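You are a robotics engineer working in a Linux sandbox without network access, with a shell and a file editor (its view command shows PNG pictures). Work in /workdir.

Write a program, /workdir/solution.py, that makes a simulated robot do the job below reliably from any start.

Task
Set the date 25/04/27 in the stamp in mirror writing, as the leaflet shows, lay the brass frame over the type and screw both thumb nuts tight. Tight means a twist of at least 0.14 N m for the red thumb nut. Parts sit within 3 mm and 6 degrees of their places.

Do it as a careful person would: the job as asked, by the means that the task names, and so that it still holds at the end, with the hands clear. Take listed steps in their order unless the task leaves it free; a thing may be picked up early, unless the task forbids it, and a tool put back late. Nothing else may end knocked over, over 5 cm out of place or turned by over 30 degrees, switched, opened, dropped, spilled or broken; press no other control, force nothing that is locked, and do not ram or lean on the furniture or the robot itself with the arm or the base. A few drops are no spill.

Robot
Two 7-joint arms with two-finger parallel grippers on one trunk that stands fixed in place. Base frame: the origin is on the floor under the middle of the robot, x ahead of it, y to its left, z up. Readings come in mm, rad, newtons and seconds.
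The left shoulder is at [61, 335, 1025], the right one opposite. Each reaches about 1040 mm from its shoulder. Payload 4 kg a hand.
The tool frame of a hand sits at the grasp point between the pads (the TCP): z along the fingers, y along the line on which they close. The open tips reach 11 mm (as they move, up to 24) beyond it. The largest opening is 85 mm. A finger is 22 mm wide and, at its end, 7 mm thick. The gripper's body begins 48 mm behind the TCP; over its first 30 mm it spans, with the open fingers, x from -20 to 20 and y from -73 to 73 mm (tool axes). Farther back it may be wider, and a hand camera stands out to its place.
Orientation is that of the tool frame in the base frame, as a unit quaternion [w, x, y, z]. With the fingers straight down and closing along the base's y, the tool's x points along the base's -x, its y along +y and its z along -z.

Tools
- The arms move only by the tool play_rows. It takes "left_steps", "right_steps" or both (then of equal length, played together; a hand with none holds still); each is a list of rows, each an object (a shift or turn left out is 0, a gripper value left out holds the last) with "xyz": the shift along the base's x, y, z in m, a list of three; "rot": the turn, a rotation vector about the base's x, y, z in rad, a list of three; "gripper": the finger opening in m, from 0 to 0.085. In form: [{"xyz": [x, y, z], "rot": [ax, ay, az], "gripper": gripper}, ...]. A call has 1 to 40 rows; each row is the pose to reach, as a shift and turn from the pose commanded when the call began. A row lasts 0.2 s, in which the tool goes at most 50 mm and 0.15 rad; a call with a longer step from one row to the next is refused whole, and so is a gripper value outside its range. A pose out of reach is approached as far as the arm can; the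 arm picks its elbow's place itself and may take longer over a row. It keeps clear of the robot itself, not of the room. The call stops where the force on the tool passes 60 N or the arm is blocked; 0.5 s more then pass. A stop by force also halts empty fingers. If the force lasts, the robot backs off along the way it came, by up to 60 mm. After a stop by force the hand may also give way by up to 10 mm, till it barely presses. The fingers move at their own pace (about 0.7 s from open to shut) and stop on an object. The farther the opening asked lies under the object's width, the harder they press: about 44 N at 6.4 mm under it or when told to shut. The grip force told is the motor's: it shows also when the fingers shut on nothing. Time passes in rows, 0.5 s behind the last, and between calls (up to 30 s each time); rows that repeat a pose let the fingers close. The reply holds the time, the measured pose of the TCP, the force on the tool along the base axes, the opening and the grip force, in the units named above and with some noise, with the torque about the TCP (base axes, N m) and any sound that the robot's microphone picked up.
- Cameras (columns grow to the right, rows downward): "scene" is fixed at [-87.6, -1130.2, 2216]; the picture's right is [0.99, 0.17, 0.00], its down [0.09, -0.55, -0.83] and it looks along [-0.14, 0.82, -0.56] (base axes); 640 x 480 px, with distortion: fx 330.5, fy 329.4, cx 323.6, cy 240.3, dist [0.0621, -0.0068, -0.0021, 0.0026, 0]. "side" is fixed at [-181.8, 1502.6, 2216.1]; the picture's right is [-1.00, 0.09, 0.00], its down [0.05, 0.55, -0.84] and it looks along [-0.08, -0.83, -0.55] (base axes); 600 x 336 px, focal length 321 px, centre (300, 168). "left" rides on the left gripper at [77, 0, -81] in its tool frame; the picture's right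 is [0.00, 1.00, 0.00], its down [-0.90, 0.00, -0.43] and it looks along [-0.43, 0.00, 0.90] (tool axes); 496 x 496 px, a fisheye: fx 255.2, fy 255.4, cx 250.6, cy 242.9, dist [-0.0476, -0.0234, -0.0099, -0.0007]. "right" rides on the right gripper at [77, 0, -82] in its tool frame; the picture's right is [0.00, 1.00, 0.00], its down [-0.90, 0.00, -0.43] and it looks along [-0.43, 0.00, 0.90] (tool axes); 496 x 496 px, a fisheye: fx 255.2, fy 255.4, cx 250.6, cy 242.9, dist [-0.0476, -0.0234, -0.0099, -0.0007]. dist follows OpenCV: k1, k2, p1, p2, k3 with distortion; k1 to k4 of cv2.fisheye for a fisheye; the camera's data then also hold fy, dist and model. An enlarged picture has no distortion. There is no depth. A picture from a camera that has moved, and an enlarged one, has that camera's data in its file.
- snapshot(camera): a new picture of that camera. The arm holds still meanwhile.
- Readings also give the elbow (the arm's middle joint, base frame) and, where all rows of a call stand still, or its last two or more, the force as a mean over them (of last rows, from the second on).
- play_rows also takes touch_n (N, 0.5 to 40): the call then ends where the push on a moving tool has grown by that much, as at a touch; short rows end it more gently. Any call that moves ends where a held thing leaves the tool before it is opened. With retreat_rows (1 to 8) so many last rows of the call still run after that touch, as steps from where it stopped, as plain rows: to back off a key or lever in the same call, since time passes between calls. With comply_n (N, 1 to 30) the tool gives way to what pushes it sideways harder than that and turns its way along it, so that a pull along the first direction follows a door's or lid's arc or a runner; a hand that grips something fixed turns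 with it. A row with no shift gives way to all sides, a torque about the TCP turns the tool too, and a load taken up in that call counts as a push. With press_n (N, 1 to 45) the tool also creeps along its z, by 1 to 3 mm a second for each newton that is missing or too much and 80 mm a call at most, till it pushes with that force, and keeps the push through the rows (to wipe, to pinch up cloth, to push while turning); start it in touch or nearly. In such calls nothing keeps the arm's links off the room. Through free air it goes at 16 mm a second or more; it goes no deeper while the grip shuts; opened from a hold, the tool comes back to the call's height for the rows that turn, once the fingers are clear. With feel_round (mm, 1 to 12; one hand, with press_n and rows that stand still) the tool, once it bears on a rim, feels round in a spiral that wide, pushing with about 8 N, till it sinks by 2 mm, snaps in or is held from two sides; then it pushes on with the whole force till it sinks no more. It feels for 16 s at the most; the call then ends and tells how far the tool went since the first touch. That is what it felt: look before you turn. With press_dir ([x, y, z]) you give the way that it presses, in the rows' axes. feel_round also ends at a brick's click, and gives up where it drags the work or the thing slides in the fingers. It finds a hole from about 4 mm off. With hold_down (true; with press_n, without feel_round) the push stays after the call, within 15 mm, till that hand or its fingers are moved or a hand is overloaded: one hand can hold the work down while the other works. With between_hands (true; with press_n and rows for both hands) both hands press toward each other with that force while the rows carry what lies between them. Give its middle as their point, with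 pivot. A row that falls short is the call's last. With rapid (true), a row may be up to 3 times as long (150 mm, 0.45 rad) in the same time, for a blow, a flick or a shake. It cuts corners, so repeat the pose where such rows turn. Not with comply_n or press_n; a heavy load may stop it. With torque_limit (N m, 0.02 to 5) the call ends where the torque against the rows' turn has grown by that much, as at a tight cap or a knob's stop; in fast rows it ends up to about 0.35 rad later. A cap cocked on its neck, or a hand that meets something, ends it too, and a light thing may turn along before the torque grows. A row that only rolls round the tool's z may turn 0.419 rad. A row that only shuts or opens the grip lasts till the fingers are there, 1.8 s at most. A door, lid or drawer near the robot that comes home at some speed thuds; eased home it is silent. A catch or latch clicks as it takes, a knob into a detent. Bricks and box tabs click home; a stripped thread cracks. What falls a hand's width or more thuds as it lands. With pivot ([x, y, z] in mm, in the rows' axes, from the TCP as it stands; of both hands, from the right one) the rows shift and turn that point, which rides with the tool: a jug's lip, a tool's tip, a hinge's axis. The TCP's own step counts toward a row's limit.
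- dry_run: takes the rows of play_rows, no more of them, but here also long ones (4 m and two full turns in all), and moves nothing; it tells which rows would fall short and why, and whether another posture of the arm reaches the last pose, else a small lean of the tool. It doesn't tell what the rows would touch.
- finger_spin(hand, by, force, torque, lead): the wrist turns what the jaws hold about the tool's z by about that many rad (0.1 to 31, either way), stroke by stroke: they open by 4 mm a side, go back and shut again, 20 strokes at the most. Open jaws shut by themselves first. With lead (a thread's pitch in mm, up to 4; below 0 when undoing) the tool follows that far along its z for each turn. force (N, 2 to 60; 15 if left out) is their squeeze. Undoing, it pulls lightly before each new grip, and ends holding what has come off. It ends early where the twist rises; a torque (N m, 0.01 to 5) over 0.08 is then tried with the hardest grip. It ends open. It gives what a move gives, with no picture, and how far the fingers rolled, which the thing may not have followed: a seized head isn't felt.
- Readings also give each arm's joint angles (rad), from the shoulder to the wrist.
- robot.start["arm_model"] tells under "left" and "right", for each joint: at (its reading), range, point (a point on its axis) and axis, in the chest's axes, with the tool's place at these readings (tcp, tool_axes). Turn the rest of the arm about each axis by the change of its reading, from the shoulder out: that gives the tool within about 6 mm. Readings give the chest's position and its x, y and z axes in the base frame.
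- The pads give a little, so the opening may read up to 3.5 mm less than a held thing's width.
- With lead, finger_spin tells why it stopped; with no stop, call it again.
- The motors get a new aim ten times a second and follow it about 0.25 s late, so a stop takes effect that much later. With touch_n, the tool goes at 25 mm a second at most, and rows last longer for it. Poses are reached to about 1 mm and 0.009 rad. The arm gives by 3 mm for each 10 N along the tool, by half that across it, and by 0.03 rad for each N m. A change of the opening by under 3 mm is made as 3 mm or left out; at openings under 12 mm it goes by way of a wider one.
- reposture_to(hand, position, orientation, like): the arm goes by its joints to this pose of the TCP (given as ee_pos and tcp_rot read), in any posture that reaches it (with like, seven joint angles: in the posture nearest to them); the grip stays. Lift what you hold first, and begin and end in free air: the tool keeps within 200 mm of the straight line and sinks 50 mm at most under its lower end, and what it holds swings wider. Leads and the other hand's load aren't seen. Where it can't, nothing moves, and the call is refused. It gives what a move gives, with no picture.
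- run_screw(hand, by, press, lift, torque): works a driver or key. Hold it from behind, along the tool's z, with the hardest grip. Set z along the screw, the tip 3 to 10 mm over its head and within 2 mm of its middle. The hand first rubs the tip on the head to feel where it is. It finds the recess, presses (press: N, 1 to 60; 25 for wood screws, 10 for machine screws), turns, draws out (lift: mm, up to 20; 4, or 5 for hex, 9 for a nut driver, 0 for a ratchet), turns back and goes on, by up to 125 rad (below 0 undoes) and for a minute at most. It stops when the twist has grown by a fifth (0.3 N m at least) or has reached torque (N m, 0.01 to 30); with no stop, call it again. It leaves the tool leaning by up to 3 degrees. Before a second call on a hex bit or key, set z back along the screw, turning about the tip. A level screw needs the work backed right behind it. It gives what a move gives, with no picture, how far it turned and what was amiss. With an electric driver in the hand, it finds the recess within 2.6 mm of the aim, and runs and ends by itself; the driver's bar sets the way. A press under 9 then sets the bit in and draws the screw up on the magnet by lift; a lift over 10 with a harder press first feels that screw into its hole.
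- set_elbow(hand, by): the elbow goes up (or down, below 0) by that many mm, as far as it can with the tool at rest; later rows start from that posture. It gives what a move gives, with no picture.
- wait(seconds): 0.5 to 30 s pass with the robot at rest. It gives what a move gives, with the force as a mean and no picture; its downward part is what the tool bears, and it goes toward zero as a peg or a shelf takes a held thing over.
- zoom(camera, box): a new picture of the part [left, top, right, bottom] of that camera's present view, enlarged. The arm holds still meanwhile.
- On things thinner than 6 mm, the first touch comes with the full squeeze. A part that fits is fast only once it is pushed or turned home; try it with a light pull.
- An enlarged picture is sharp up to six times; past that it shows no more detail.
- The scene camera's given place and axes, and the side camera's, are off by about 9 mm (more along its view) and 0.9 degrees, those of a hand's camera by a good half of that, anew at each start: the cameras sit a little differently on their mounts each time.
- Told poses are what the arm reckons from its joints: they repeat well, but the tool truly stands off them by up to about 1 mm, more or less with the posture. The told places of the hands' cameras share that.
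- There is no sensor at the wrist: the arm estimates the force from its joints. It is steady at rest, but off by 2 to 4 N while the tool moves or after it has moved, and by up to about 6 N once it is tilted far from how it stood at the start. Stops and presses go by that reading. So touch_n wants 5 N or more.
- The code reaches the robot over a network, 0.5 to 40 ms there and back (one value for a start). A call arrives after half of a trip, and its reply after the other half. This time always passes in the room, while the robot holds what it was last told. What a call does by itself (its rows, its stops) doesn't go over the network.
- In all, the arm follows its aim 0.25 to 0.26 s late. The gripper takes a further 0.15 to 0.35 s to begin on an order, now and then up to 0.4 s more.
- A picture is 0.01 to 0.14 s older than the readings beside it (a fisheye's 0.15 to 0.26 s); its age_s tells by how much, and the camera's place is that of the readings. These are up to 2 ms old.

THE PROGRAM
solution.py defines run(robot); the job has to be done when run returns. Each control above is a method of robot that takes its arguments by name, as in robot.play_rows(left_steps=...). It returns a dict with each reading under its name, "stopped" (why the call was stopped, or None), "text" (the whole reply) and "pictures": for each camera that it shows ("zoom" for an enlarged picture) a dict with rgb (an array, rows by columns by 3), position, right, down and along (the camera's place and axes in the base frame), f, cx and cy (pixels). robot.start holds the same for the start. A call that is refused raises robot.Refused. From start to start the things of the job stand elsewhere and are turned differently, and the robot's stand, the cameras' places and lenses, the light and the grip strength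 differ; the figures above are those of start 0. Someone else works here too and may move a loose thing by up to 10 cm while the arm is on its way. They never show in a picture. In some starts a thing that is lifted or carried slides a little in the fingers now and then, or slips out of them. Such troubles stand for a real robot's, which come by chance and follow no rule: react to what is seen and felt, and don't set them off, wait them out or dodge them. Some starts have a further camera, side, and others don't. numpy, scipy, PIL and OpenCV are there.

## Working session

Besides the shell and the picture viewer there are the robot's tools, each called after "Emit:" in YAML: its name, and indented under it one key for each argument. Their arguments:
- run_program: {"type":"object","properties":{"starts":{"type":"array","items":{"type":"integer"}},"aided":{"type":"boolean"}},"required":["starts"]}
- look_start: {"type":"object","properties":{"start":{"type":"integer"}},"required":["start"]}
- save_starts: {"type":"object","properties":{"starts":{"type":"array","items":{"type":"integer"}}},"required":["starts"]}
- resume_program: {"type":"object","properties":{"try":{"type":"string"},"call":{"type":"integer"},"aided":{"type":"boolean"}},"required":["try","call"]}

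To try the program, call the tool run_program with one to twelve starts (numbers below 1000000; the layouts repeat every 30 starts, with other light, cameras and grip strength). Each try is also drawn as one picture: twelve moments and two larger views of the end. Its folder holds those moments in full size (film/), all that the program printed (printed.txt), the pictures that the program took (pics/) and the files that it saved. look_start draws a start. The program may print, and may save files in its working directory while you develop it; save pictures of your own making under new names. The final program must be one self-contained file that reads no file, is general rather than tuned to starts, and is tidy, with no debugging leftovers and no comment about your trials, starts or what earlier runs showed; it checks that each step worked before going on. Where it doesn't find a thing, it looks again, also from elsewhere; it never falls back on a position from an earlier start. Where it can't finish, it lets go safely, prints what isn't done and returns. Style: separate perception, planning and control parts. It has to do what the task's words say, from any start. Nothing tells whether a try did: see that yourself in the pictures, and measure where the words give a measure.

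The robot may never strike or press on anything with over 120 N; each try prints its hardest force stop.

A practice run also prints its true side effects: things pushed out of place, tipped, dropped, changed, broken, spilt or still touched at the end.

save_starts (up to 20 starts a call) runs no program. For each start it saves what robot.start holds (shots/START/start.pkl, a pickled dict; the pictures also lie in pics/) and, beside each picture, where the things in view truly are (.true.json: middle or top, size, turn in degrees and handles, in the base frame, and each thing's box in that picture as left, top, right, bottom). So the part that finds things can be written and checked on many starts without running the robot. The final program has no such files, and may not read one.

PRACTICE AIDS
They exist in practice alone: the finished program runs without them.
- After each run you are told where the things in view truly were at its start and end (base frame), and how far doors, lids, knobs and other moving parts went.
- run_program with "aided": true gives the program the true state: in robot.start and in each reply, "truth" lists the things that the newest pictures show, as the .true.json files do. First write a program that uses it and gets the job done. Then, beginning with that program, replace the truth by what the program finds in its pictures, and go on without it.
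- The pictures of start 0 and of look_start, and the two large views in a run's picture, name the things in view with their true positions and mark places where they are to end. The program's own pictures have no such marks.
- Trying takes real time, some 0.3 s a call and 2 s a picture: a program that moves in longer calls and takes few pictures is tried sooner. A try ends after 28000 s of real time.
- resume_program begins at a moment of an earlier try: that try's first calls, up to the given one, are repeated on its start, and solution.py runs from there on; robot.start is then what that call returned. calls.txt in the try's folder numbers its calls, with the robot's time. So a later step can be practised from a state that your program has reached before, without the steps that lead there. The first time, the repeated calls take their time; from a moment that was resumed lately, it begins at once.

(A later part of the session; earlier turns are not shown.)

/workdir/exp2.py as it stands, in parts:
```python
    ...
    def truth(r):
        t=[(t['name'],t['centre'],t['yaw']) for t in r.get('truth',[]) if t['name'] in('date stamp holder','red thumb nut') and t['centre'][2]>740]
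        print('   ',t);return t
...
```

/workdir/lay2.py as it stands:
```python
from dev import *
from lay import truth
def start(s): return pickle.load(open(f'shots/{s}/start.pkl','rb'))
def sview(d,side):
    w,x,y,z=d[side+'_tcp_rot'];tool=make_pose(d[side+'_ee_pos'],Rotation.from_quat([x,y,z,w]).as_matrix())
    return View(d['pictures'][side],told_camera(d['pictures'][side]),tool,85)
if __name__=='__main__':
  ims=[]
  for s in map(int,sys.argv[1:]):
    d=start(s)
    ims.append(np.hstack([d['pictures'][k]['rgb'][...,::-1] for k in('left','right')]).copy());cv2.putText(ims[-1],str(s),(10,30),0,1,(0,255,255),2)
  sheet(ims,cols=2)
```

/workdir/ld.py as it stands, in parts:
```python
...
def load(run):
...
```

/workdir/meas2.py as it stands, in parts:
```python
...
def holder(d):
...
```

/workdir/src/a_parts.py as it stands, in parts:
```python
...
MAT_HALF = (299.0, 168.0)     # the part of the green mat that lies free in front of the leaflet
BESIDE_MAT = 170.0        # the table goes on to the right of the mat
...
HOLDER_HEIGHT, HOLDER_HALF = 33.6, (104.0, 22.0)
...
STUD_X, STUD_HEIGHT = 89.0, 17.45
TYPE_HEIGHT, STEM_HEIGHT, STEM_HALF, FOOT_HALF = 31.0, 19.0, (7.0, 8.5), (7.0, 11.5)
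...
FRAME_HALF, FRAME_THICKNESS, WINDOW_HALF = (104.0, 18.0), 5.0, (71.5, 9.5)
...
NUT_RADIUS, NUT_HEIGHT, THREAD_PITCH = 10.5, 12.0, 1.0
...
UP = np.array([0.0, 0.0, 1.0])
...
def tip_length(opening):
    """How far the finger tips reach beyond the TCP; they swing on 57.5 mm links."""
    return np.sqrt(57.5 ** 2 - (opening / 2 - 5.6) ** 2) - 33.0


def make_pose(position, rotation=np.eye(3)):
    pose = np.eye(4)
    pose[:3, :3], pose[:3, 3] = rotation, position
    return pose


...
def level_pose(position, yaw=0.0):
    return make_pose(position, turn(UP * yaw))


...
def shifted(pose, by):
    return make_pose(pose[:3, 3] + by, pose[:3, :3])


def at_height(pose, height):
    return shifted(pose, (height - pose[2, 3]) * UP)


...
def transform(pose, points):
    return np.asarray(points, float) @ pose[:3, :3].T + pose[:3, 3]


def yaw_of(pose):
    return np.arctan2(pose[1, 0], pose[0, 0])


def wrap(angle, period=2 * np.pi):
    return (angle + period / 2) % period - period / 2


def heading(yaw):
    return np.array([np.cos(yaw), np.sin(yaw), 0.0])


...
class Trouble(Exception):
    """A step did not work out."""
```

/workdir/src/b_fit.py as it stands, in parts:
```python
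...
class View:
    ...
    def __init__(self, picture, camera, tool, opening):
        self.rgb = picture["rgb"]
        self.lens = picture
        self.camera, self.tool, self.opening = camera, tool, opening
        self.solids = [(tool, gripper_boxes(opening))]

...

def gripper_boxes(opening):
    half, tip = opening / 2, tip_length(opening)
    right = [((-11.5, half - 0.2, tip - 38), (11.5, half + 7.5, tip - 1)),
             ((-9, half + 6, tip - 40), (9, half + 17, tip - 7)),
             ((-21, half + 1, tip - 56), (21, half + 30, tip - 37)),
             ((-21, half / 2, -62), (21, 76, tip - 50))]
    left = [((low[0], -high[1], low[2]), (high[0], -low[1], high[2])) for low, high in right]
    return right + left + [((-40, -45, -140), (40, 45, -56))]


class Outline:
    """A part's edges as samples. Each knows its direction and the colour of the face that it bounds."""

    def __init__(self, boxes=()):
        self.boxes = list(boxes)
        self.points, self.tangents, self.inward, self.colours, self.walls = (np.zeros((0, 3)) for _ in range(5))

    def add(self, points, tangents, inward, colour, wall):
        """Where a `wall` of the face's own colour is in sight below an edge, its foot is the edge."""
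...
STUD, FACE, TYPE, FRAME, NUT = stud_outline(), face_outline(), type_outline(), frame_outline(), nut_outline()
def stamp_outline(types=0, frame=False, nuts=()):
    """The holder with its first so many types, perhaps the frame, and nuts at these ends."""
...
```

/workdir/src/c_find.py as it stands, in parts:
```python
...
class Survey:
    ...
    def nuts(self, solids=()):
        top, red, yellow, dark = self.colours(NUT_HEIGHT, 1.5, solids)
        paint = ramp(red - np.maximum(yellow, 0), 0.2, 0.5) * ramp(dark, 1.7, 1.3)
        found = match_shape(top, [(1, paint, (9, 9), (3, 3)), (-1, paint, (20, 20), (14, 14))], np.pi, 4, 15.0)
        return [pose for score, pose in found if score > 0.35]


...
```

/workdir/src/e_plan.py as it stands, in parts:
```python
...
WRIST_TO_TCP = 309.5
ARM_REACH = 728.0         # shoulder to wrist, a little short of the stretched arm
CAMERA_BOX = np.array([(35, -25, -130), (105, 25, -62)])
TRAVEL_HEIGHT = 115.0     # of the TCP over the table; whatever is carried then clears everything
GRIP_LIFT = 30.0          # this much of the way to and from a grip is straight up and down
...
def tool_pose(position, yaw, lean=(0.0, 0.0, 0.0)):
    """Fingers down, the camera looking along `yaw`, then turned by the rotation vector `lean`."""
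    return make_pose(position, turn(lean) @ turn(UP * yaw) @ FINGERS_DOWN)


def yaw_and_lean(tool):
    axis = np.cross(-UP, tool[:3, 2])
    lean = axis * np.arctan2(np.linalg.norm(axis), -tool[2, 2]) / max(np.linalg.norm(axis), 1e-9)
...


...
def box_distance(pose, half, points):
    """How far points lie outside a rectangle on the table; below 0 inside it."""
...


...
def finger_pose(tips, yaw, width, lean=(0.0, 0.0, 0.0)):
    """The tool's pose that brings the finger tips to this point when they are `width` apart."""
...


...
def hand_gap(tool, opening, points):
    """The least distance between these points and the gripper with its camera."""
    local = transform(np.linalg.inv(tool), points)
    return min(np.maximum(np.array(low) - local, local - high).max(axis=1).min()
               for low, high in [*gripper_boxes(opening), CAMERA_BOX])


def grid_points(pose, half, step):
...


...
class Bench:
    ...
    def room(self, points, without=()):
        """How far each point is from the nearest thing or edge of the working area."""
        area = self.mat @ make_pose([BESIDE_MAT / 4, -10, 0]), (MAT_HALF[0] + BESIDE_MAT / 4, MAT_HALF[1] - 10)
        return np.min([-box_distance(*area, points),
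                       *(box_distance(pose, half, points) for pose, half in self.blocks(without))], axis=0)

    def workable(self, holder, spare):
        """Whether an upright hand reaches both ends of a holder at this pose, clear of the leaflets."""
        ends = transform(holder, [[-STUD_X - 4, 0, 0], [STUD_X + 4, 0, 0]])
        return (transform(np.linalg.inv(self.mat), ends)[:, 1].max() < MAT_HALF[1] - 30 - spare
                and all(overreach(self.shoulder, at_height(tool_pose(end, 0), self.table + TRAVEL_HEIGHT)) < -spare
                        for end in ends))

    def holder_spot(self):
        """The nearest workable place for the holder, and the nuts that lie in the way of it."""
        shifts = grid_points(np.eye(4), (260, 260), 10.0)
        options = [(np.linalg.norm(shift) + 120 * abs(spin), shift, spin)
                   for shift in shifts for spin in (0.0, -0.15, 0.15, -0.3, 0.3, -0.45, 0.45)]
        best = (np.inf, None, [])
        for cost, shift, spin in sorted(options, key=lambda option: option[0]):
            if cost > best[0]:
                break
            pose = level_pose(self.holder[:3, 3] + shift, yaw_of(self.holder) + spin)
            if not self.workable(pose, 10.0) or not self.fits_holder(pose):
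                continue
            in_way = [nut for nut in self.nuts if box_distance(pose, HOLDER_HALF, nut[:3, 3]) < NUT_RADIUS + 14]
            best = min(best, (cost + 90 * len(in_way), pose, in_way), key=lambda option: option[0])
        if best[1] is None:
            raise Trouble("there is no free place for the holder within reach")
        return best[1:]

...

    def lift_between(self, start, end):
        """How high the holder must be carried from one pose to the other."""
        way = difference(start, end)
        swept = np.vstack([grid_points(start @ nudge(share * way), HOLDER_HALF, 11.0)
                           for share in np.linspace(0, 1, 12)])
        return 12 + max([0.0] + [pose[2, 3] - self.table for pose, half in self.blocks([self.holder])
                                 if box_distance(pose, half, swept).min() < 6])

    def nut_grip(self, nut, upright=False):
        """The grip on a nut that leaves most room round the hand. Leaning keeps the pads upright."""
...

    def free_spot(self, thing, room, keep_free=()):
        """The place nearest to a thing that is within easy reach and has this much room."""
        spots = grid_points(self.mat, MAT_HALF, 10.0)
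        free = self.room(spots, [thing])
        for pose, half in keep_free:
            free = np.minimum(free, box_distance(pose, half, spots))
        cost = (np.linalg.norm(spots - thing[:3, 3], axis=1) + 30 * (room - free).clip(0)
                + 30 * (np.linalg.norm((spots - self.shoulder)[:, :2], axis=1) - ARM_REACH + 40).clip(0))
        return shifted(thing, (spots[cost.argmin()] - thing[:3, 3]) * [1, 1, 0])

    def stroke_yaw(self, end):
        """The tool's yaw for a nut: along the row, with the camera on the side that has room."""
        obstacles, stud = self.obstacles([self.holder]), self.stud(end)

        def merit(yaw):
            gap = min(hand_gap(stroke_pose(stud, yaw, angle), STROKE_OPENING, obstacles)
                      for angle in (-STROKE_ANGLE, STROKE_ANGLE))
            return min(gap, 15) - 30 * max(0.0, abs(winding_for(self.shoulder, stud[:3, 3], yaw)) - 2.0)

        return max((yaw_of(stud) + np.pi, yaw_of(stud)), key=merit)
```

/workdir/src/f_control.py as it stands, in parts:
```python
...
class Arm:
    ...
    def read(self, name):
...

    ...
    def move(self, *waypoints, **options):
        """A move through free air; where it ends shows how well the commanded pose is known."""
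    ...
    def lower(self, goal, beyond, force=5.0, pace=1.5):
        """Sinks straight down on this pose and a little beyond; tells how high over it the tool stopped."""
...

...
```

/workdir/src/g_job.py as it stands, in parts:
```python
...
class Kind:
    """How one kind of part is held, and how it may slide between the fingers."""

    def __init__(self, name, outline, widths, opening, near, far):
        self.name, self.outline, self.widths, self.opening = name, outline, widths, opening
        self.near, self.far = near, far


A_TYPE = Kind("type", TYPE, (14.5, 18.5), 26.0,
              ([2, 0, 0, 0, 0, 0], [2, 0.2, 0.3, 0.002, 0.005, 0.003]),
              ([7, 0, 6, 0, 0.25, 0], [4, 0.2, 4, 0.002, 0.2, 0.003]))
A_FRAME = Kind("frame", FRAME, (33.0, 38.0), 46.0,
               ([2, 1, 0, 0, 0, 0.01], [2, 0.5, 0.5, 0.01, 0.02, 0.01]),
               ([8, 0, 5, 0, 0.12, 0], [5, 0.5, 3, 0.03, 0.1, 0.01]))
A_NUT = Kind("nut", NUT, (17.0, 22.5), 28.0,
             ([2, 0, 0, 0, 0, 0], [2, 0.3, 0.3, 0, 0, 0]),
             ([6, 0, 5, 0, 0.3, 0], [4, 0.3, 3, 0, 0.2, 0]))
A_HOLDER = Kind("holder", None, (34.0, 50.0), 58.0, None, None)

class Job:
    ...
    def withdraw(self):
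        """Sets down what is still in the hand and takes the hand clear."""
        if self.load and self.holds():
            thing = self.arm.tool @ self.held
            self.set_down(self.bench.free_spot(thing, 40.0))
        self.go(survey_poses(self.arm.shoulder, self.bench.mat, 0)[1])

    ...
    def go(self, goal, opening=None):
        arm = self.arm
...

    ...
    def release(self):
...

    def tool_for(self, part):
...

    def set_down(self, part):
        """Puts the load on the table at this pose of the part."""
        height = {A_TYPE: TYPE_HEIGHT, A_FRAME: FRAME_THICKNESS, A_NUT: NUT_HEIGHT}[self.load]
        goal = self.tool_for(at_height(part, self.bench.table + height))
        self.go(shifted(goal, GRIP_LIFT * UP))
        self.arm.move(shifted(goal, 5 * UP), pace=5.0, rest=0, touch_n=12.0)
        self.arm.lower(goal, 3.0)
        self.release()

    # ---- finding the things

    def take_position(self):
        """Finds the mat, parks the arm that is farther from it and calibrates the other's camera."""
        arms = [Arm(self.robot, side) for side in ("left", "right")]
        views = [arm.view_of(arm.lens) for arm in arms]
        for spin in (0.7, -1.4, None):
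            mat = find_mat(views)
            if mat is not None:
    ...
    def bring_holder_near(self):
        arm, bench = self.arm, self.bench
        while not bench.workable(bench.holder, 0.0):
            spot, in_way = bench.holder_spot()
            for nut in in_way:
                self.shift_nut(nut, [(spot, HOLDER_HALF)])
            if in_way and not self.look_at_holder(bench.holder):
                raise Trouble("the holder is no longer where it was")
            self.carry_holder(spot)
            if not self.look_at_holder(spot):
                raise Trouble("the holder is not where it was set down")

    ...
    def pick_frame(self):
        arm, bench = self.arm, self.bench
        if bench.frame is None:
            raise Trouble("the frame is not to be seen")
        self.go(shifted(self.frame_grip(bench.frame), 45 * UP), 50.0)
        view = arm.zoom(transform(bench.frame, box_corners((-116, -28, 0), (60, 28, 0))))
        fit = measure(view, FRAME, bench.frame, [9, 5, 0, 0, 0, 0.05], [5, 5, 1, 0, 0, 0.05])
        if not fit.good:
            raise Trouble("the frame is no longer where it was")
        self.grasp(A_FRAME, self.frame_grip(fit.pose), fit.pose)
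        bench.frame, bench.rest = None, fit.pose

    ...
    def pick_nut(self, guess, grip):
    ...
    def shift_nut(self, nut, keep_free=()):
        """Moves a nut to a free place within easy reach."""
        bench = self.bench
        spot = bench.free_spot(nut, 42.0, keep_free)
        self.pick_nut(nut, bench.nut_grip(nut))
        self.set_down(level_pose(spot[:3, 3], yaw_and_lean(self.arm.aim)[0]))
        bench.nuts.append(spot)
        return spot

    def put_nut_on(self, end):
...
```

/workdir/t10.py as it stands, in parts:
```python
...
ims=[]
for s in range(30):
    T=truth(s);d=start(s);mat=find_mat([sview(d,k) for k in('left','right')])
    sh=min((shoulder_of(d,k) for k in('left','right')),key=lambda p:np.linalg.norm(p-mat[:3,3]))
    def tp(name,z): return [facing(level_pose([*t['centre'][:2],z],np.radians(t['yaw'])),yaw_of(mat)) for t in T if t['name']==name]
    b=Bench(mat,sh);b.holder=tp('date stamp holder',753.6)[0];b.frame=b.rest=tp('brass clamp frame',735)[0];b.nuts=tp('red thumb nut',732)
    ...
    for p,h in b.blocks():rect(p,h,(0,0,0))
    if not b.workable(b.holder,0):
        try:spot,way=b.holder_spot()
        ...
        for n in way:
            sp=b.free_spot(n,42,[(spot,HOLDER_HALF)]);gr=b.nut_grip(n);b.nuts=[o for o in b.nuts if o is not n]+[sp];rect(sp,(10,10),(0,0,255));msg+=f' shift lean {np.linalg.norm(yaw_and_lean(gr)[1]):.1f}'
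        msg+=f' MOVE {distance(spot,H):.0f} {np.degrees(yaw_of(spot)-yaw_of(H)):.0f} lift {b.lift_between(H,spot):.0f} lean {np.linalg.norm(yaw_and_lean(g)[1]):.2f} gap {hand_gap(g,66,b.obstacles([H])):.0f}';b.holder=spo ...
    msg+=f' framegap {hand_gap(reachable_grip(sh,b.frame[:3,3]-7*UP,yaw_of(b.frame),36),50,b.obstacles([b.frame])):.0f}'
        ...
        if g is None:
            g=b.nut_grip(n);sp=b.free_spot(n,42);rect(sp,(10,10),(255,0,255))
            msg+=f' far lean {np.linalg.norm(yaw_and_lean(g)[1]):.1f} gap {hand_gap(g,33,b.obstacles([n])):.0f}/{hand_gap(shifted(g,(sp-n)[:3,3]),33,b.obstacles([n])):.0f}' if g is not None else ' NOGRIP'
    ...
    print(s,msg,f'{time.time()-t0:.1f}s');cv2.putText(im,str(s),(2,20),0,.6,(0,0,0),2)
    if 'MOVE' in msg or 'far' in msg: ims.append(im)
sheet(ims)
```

View /workdir/pics/m.png

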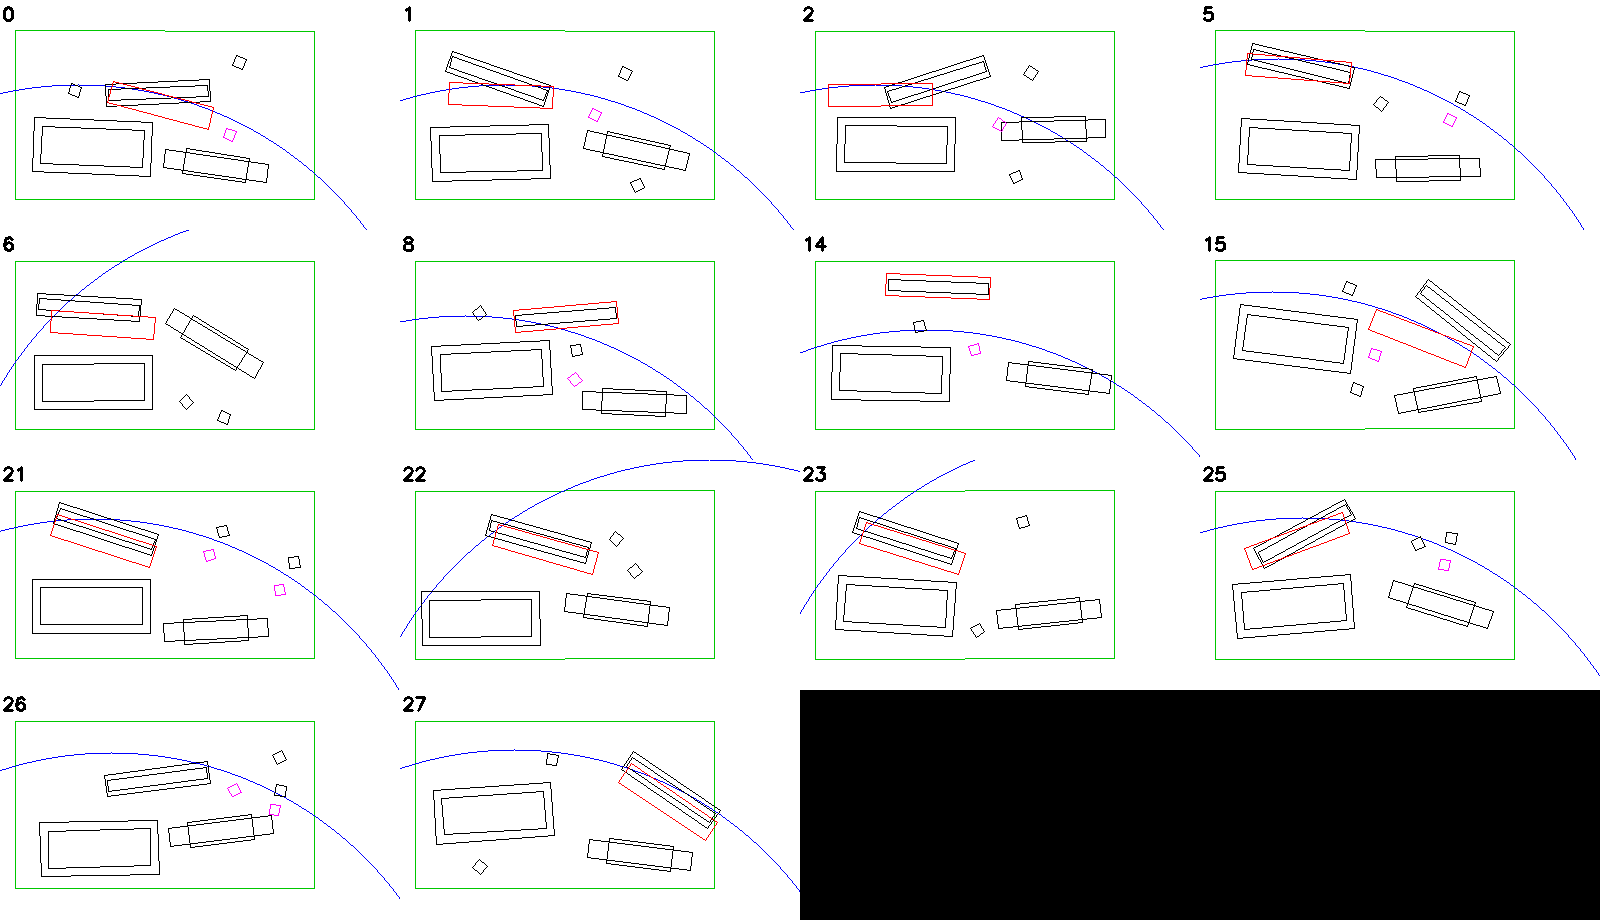

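```bash
cd /workdir && python3 - <<'E'
s=open('src/b_fit.py').read()
a=s.index("def gripper_boxes(opening):");b=s.index("class Outline:")
s=s[:a]+'''def with_mirrored(boxes):
    return boxes + [((low[0], -high[1], low[2]), (high[0], -low[1], high[2])) for low, high in boxes]


def finger_boxes(opening):
    half, tip = opening / 2, tip_length(opening)
    return with_mirrored([((-11.5, half - 0.2, tip - 38), (11.5, half + 7.5, tip - 1)),
                          ((-9, half + 6, tip - 40), (9, half + 17, tip - 7)),
                          ((-21, half + 1, tip - 56), (21, half + 30, tip - 37))])


def gripper_boxes(opening):
    links = with_mirrored([((-21, opening / 4, -62), (21, 76, tip_length(opening) - 50))])
    return finger_boxes(opening) + links + [((-40, -45, -140), (40, 45, -56))]


'''+s[b:]
open('src/b_fit.py','w').write(s)
s=open('src/e_plan.py').read()
s=s.replace("CAMERA_BOX = np.array([(35, -25, -130), (105, 25, -62)])\n","""HAND_BOXES = [((-21, -73, -85), (21, 73, -42)), ((-45, -45, -220), (45, 45, -56)),      # body and wrist
              ((35, -25, -130), (105, 25, -62))]                                        # camera
""").replace("[*gripper_boxes(opening), CAMERA_BOX]","finger_boxes(opening) + HAND_BOXES")
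s=s.replace("at_height(tool_pose(end, 0), self.table + TRAVEL_HEIGHT)) < -spare","at_height(tool_pose(end, 0), self.table + 100)) < -spare")
s=s.replace("for spin in (0.0, -0.15, 0.15, -0.3, 0.3, -0.45, 0.45)]","for spin in np.arange(-1.2, 1.3, 0.15)\n                   if abs(wrap(yaw_of(self.holder) + spin - yaw_of(self.mat))) < 1.25]")
a=s.index("    def free_spot(");b=s.index("    def stroke_yaw(")
s=s[:a]+'''    def free_shift(self, thing, grip, opening, radius, keep_free=()):
        """The shortest shift that sets a gripped thing down within easy reach, with room round it and the hand."""
        spots = grid_points(self.mat, MAT_HALF, 10.0)
        room = np.min([self.room(spots, [thing]), *(box_distance(*area, spots) for area in keep_free)], axis=0)
        beyond = np.linalg.norm((spots - self.shoulder)[:, :2], axis=1) - ARM_REACH + 25
        shifts = (spots - thing[:3, 3]) * [1, 1, 0]
        cost = np.linalg.norm(shifts, axis=1) + 30 * ((radius + 25 - room).clip(0) + beyond.clip(0))
        obstacles = self.obstacles([thing])
        return max(shifts[np.argsort(cost)[:60]],
                   key=lambda shift: min(5.0, hand_gap(shifted(grip, shift), opening, obstacles)))

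'''+s[b:]
open('src/e_plan.py','w').write(s)
s=open('src/g_job.py').read()
s=s.replace('''        spot = bench.free_spot(nut, 42.0, keep_free)
        self.pick_nut(nut, bench.nut_grip(nut))
        self.set_down(level_pose(spot[:3, 3], yaw_and_lean(self.arm.aim)[0]))
        bench.nuts.append(spot)
        return spot
''','''        self.pick_nut(nut, bench.nut_grip(nut))
        bench.nuts.append(self.set_aside(keep_free))
        return bench.nuts[-1]
''')
a=s.index("    def set_down(self, part):");b=s.index("    # ---- finding the things")
s=s[:a]+'''    def set_aside(self, keep_free=()):
        """Puts the load down on the nearest free place of the table, and tells its pose there."""
        arm, bench = self.arm, self.bench
        part = arm.tool @ self.held
        part = at_height(level_pose(part[:3, 3], yaw_of(part)), bench.table + self.load.height)
        part = shifted(part, bench.free_shift(part, self.tool_for(part), self.load.opening, self.load.radius, keep_free))
        goal = self.tool_for(part)
        self.go(shifted(goal, GRIP_LIFT * UP))
        arm.move(shifted(goal, 5 * UP), pace=5.0, rest=0, touch_n=12.0)
        arm.lower(goal, 3.0)
        self.release()
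        return part

'''+s[b:]
s=s.replace('''            thing = self.arm.tool @ self.held
            self.set_down(self.bench.free_spot(thing, 40.0))
''','''            self.set_aside()
''')
s=s.replace('''    def __init__(self, name, outline, widths, opening, near, far):
        self.name, self.outline, self.widths, self.opening = name, outline, widths, opening
        self.near, self.far = near, far
''','''    def __init__(self, name, outline, height, radius, widths, opening, near=None, far=None):
        self.name, self.outline, self.height, self.radius = name, outline, height, radius
        self.widths, self.opening, self.near, self.far = widths, opening, near, far
''').replace('"type", TYPE, ','"type", TYPE, TYPE_HEIGHT, 14.0, ').replace('"frame", FRAME, ','"frame", FRAME, FRAME_THICKNESS, FRAME_HALF[0], ').replace('"nut", NUT, ','"nut", NUT, NUT_HEIGHT, NUT_RADIUS, ').replace('Kind("holder", None, (34.0, 50.0), 58.0, None, None)','Kind("holder", stamp_outline(), HOLDER_HEIGHT, HOLDER_HALF[0], (34.0, 50.0), 56.0)')
s=s.replace("45 * UP), 50.0)","45 * UP), 45.0)")
open('src/g_job.py','w').write(s)
s=open('t10.py').read()
s=s.replace("sp=b.free_spot(n,42,[(spot,HOLDER_HALF)]);gr=b.nut_grip(n);","gr=b.nut_grip(n);sp=shifted(n,b.free_shift(n,gr,28,10.5,[(spot,HOLDER_HALF)]));").replace("sp=b.free_spot(n,42);","sp=shifted(n,b.free_shift(n,g,28,10.5));").replace("36),50,","36),45,")
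s=s.replace("for s in range(30):\n    T=truth(s);","for s in range(30):\n    T=truth(s)\n    if s==14:T=load('010_start44')[2]\n    ")
open('t10.py','w').write(s)
E
python3 t10.py
```

```text
0  MOVE 25 -17 lift 12 lean 0.00 gap 11 framegap 15 nutgap 11 far lean 0.4 gap 9/12 w-1.5 g38 w1.4 g30 1.0s
1  MOVE 35 17 lift 12 lean 0.04 gap 29 framegap 13 far lean 0.2 gap 8/23 nutgap 19 w-1.5 g31 w1.4 g36 0.6s
2  MOVE 96 -17 lift 12 lean 0.04 gap 18 framegap 45 far lean 0.3 gap 14/15 nutgap 44 w-1.4 g23 w1.5 g21 0.7s
3  framegap 8 nutgap 7 nutgap 7 w-1.1 g36 w1.7 g28 0.2s
4  framegap 44 nutgap 41 nutgap 7 w-0.7 g13 w-0.9 g30 0.2s
5  MOVE 16 -0 lift 12 lean 0.00 gap 14 framegap 54 far lean 0.1 gap 32/43 nutgap 11 w-1.6 g37 w-1.9 g25 0.8s
6  MOVE 44 -0 lift 12 lean 0.00 gap 29 framegap 35 nutgap 31 nutgap 25 w0.9 g29 w0.7 g36 0.4s
7  framegap 39 nutgap 13 nutgap 9 w-1.3 g29 w1.6 g33 0.2s
8  NOSPOT MOVE 0 0 lift 12 lean 0.08 gap 9 framegap 75 far lean 0.1 gap 9/11 nutgap 9 w-1.1 g23 w1.8 g21 5.6s
9  framegap 40 nutgap 7 nutgap 7 w0.7 g36 w0.5 g6 0.2s
10  framegap 49 nutgap 7 nutgap 59 w1.4 g29 w1.1 g36 0.2s
11  framegap 34 nutgap 7 nutgap 21 w-1.2 g36 w1.5 g36 0.2s
12  framegap 54 nutgap 13 nutgap 17 w-2.0 g36 w0.9 g23 0.2s
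13  framegap 54 nutgap 21 nutgap 14 w1.0 g50 w-2.4 g5 0.2s
14  NOSPOT MOVE 0 0 lift 12 lean 0.26 gap 11 framegap 81 far lean 0.1 gap 25/5 nutgap 18 w1.7 g17 w-1.7 g13 4.8s
15  MOVE 81 17 lift 12 lean 0.12 gap 34 framegap 13 nutgap 15 far lean 0.1 gap 9/5 w-1.4 g38 w1.5 g36 0.8s
16  framegap 16 nutgap 9 nutgap 50 w1.0 g31 w0.8 g17 0.2s
17  framegap 2 nutgap 10 nutgap 20 w-0.3 g3 w-0.5 g36 0.2s
18  framegap 87 nutgap 9 nutgap 11 w-1.7 g41 w1.0 g13 0.2s
19  framegap 54 nutgap 36 nutgap 14 w-1.9 g25 w1.0 g25 0.2s
20  framegap 12 nutgap 11 nutgap 7 w0.8 g36 w0.6 g28 0.2s
21  MOVE 25 -0 lift 12 lean 0.00 gap 17 framegap 54 far lean 0.1 gap 37/58 far lean 0.1 gap 15/40 w-1.7 g27 w1.2 g16 1.0s
22  MOVE 21 -0 lift 12 lean 0.00 gap 28 framegap 27 nutgap 18 nutgap 9 w0.8 g41 w0.6 g28 0.4s
23  MOVE 25 -0 lift 12 lean 0.00 gap 27 framegap 72 nutgap 8 nutgap 17 w0.7 g21 w0.5 g25 0.4s
24  framegap 21 nutgap 9 nutgap 7 w-2.0 g36 w0.9 g33 0.2s
25  MOVE 16 -9 lift 12 lean 0.00 gap 23 framegap 47 far lean 0.1 gap 9/9 nutgap 7 w2.0 g29 w1.8 g29 0.7s
26  framegap 35 far lean 0.1 gap 32/27 far lean 0.3 gap 9/12 w-1.2 g22 w1.7 g36 0.8s
27  MOVE 21 -0 lift 12 lean 0.00 gap 40 framegap 28 nutgap 8 nutgap 29 w-1.6 g44 w-1.8 g35 0.4s
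28  framegap 46 nutgap 9 nutgap 11 w1.1 g28 w0.8 g17 0.2s
29  framegap 24 nutgap 17 nutgap 11 w1.1 g41 w0.8 g37 0.2s
```

View /workdir/pics/m.png

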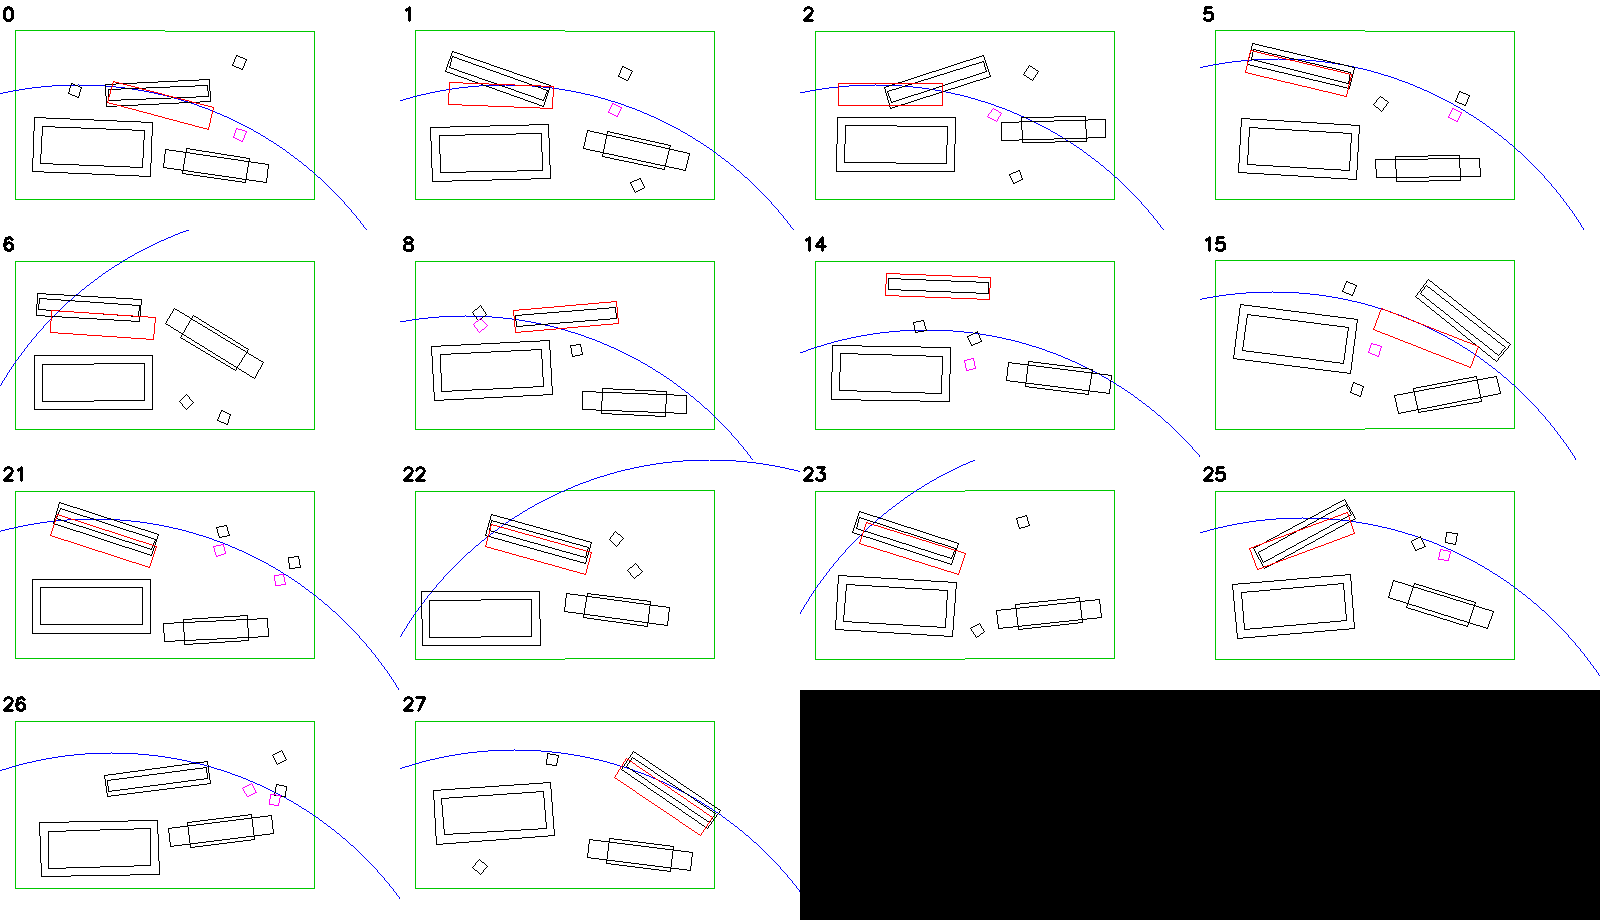

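```bash
cd /workdir && python3 - <<'E'
s=open('src/e_plan.py').read()
a=s.index("    def workable(");b=s.index("    def lift_between(")
s=s[:a]+'''    def spare(self, places, yaw):
        """For a holder at each of these places: the margin by which an upright hand reaches both studs.

        Nearness to the leaflets counts like a lack of reach.
        """
        ends = np.array([places + side * (STUD_X + 4) * heading(yaw) for side in (-1, 1)])
        wrists = ends * [1, 1, 0] + (self.table + 100 + WRIST_TO_TCP) * UP
        return np.minimum(ARM_REACH - np.linalg.norm(wrists - self.shoulder, axis=-1),
                          MAT_HALF[1] - 30 - transform(np.linalg.inv(self.mat), ends)[..., 1]).min(axis=0)

    def holder_workable(self):
        return self.spare(self.holder[:3, 3], yaw_of(self.holder)) > 0

    def holder_spot(self):
        """The best workable place near the holder, and the nuts that lie in the way of it."""
        grid, options = grid_points(at_height(self.mat, self.holder[2, 3]), MAT_HALF, 4.0), []
        for spin in np.arange(-1.5, 1.55, 0.1):
            yaw = yaw_of(self.holder) + spin
            places = grid[self.spare(grid, yaw) > 2]
            places = places[self.room(places, [self.holder, *self.nuts]) > HOLDER_HALF[1] + 5]
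            if abs(wrap(yaw - yaw_of(self.mat))) > 1.35 or not len(places):
                continue
            rim = places[:, None] + grid_points(level_pose([0, 0, 0], yaw), HOLDER_HALF, 15.0)
            room = self.room(rim, [self.holder, *self.nuts]).min(axis=1)
            if self.frame is not None:      # the fingers need room to take the frame by its middle
                room = np.minimum(room, box_distance(self.frame, (20, 36), rim).min(axis=1))
            in_way = [box_distance(level_pose(nut[:3, 3], yaw), HOLDER_HALF, places) < NUT_RADIUS + 12
                      for nut in self.nuts]
            cost = (np.linalg.norm(places - self.holder[:3, 3], axis=1) + 120 * abs(spin) + 90 * sum(in_way)
                    + 20 * (10 - self.spare(places, yaw)).clip(0) + 20 * (16 - room).clip(0))
            best = np.where(room > 6, cost, np.inf).argmin()
            if room[best] > 6:
                options.append((cost[best], level_pose(places[best], yaw),
                                [nut for nut, hit in zip(self.nuts, in_way) if hit[best]]))
        if not options:
            raise Trouble("there is no free place for the holder within reach")
        return min(options, key=lambda option: option[0])[1:]

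'''+s[b:]
s=s.replace("        area = self.mat @ make_pose([BESIDE_MAT / 4, -10, 0]), (MAT_HALF[0] + BESIDE_MAT / 4, MAT_HALF[1] - 10)","        area = self.mat @ make_pose([BESIDE_MAT / 4, -10, 0]), (MAT_HALF[0] + BESIDE_MAT / 4, MAT_HALF[1] - 5)")
open('src/e_plan.py','w').write(s)
s=open('src/g_job.py').read()
s=s.replace("while not bench.workable(bench.holder, 0.0):","while not bench.holder_workable():").replace("(34.0, 50.0), 56.0)","(34.0, 50.0), 50.0)")
open('src/g_job.py','w').write(s)
s=open('t10.py').read()
s=s.replace("b.workable(b.holder,0)","b.holder_workable()").replace(";b.holder=spot;",";msg+=f' spare {b.spare(spot[:3,3],yaw_of(spot)):.0f} room {b.room(grid_points(spot,HOLDER_HALF,4),[H]).min():.0f} relgap {hand_gap(finger_pose(spot[:3,3]-22*UP,yaw_of(spot),44),50,b.obstacles([H])):.0f}';b.holder=spot;")
s=s.replace("if 'MOVE' in msg or 'far' in msg","if s in(0,2,8,14)")
open('t10.py','w').write(s)
E
python3 t10.py | grep MOVE
```

```text
0  MOVE 22 -11 lift 12 lean 0.00 gap 11 spare 10 room 16 relgap 6 framegap 20 nutgap 11 far lean 0.4 gap 9/9 w-1.4 g39 w1.5 g24 0.6s
1  MOVE 40 11 lift 12 lean 0.04 gap 29 spare 10 room 17 relgap 11 framegap 13 far lean 0.2 gap 8/23 nutgap 19 w-1.6 g20 w1.3 g36 1.0s
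2  MOVE 58 -23 lift 12 lean 0.04 gap 18 spare 10 room 17 relgap 8 framegap 45 far lean 0.3 gap 14/9 nutgap 44 w-1.4 g23 w1.5 g29 1.1s
5  MOVE 17 0 lift 12 lean 0.00 gap 14 spare 12 room 26 relgap 27 framegap 54 far lean 0.1 gap 32/43 nutgap 11 w-1.6 g36 w-1.9 g24 1.7s
6  MOVE 41 0 lift 12 lean 0.00 gap 29 spare 12 room 21 relgap 23 framegap 35 nutgap 31 nutgap 25 w0.9 g34 w0.7 g36 2.9s
8  shift lean 0.1 MOVE 178 -6 lift 12 lean 0.08 gap 9 spare 8 room 16 relgap 8 framegap 75 nutgap 15 nutgap 11 w-1.4 g17 w1.5 g32 1.0s
14  MOVE 280 -6 lift 51 lean 0.26 gap 11 spare 113 room 12 relgap 11 framegap 8 far lean 0.1 gap 25/5 nutgap 18 w-1.3 g38 w1.6 g16 1.3s
15  MOVE 75 11 lift 12 lean 0.12 gap 34 spare 12 room 16 relgap 35 framegap 13 nutgap 15 far lean 0.1 gap 9/4 w-1.5 g38 w1.4 g35 1.8s
21  MOVE 19 0 lift 12 lean 0.00 gap 17 spare 10 room 27 relgap 28 framegap 54 far lean 0.1 gap 37/58 far lean 0.1 gap 15/40 w-1.7 g32 w-2.0 g25 2.1s
22  MOVE 17 0 lift 12 lean 0.00 gap 28 spare 10 room 28 relgap 38 framegap 27 nutgap 17 nutgap 10 w0.9 g36 w0.7 g25 2.8s
23  MOVE 22 0 lift 12 lean 0.00 gap 27 spare 11 room 21 relgap 20 framegap 77 nutgap 8 nutgap 17 w0.7 g24 w0.5 g23 2.7s
25  MOVE 18 -6 lift 12 lean 0.00 gap 23 spare 10 room 19 relgap 24 framegap 47 far lean 0.1 gap 9/9 nutgap 7 w-1.1 g13 w1.8 g24 1.8s
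27  MOVE 18 0 lift 12 lean 0.00 gap 40 spare 11 room 39 relgap 35 framegap 29 nutgap 8 nutgap 29 w-1.6 g44 w-1.8 g37 1.7s
```

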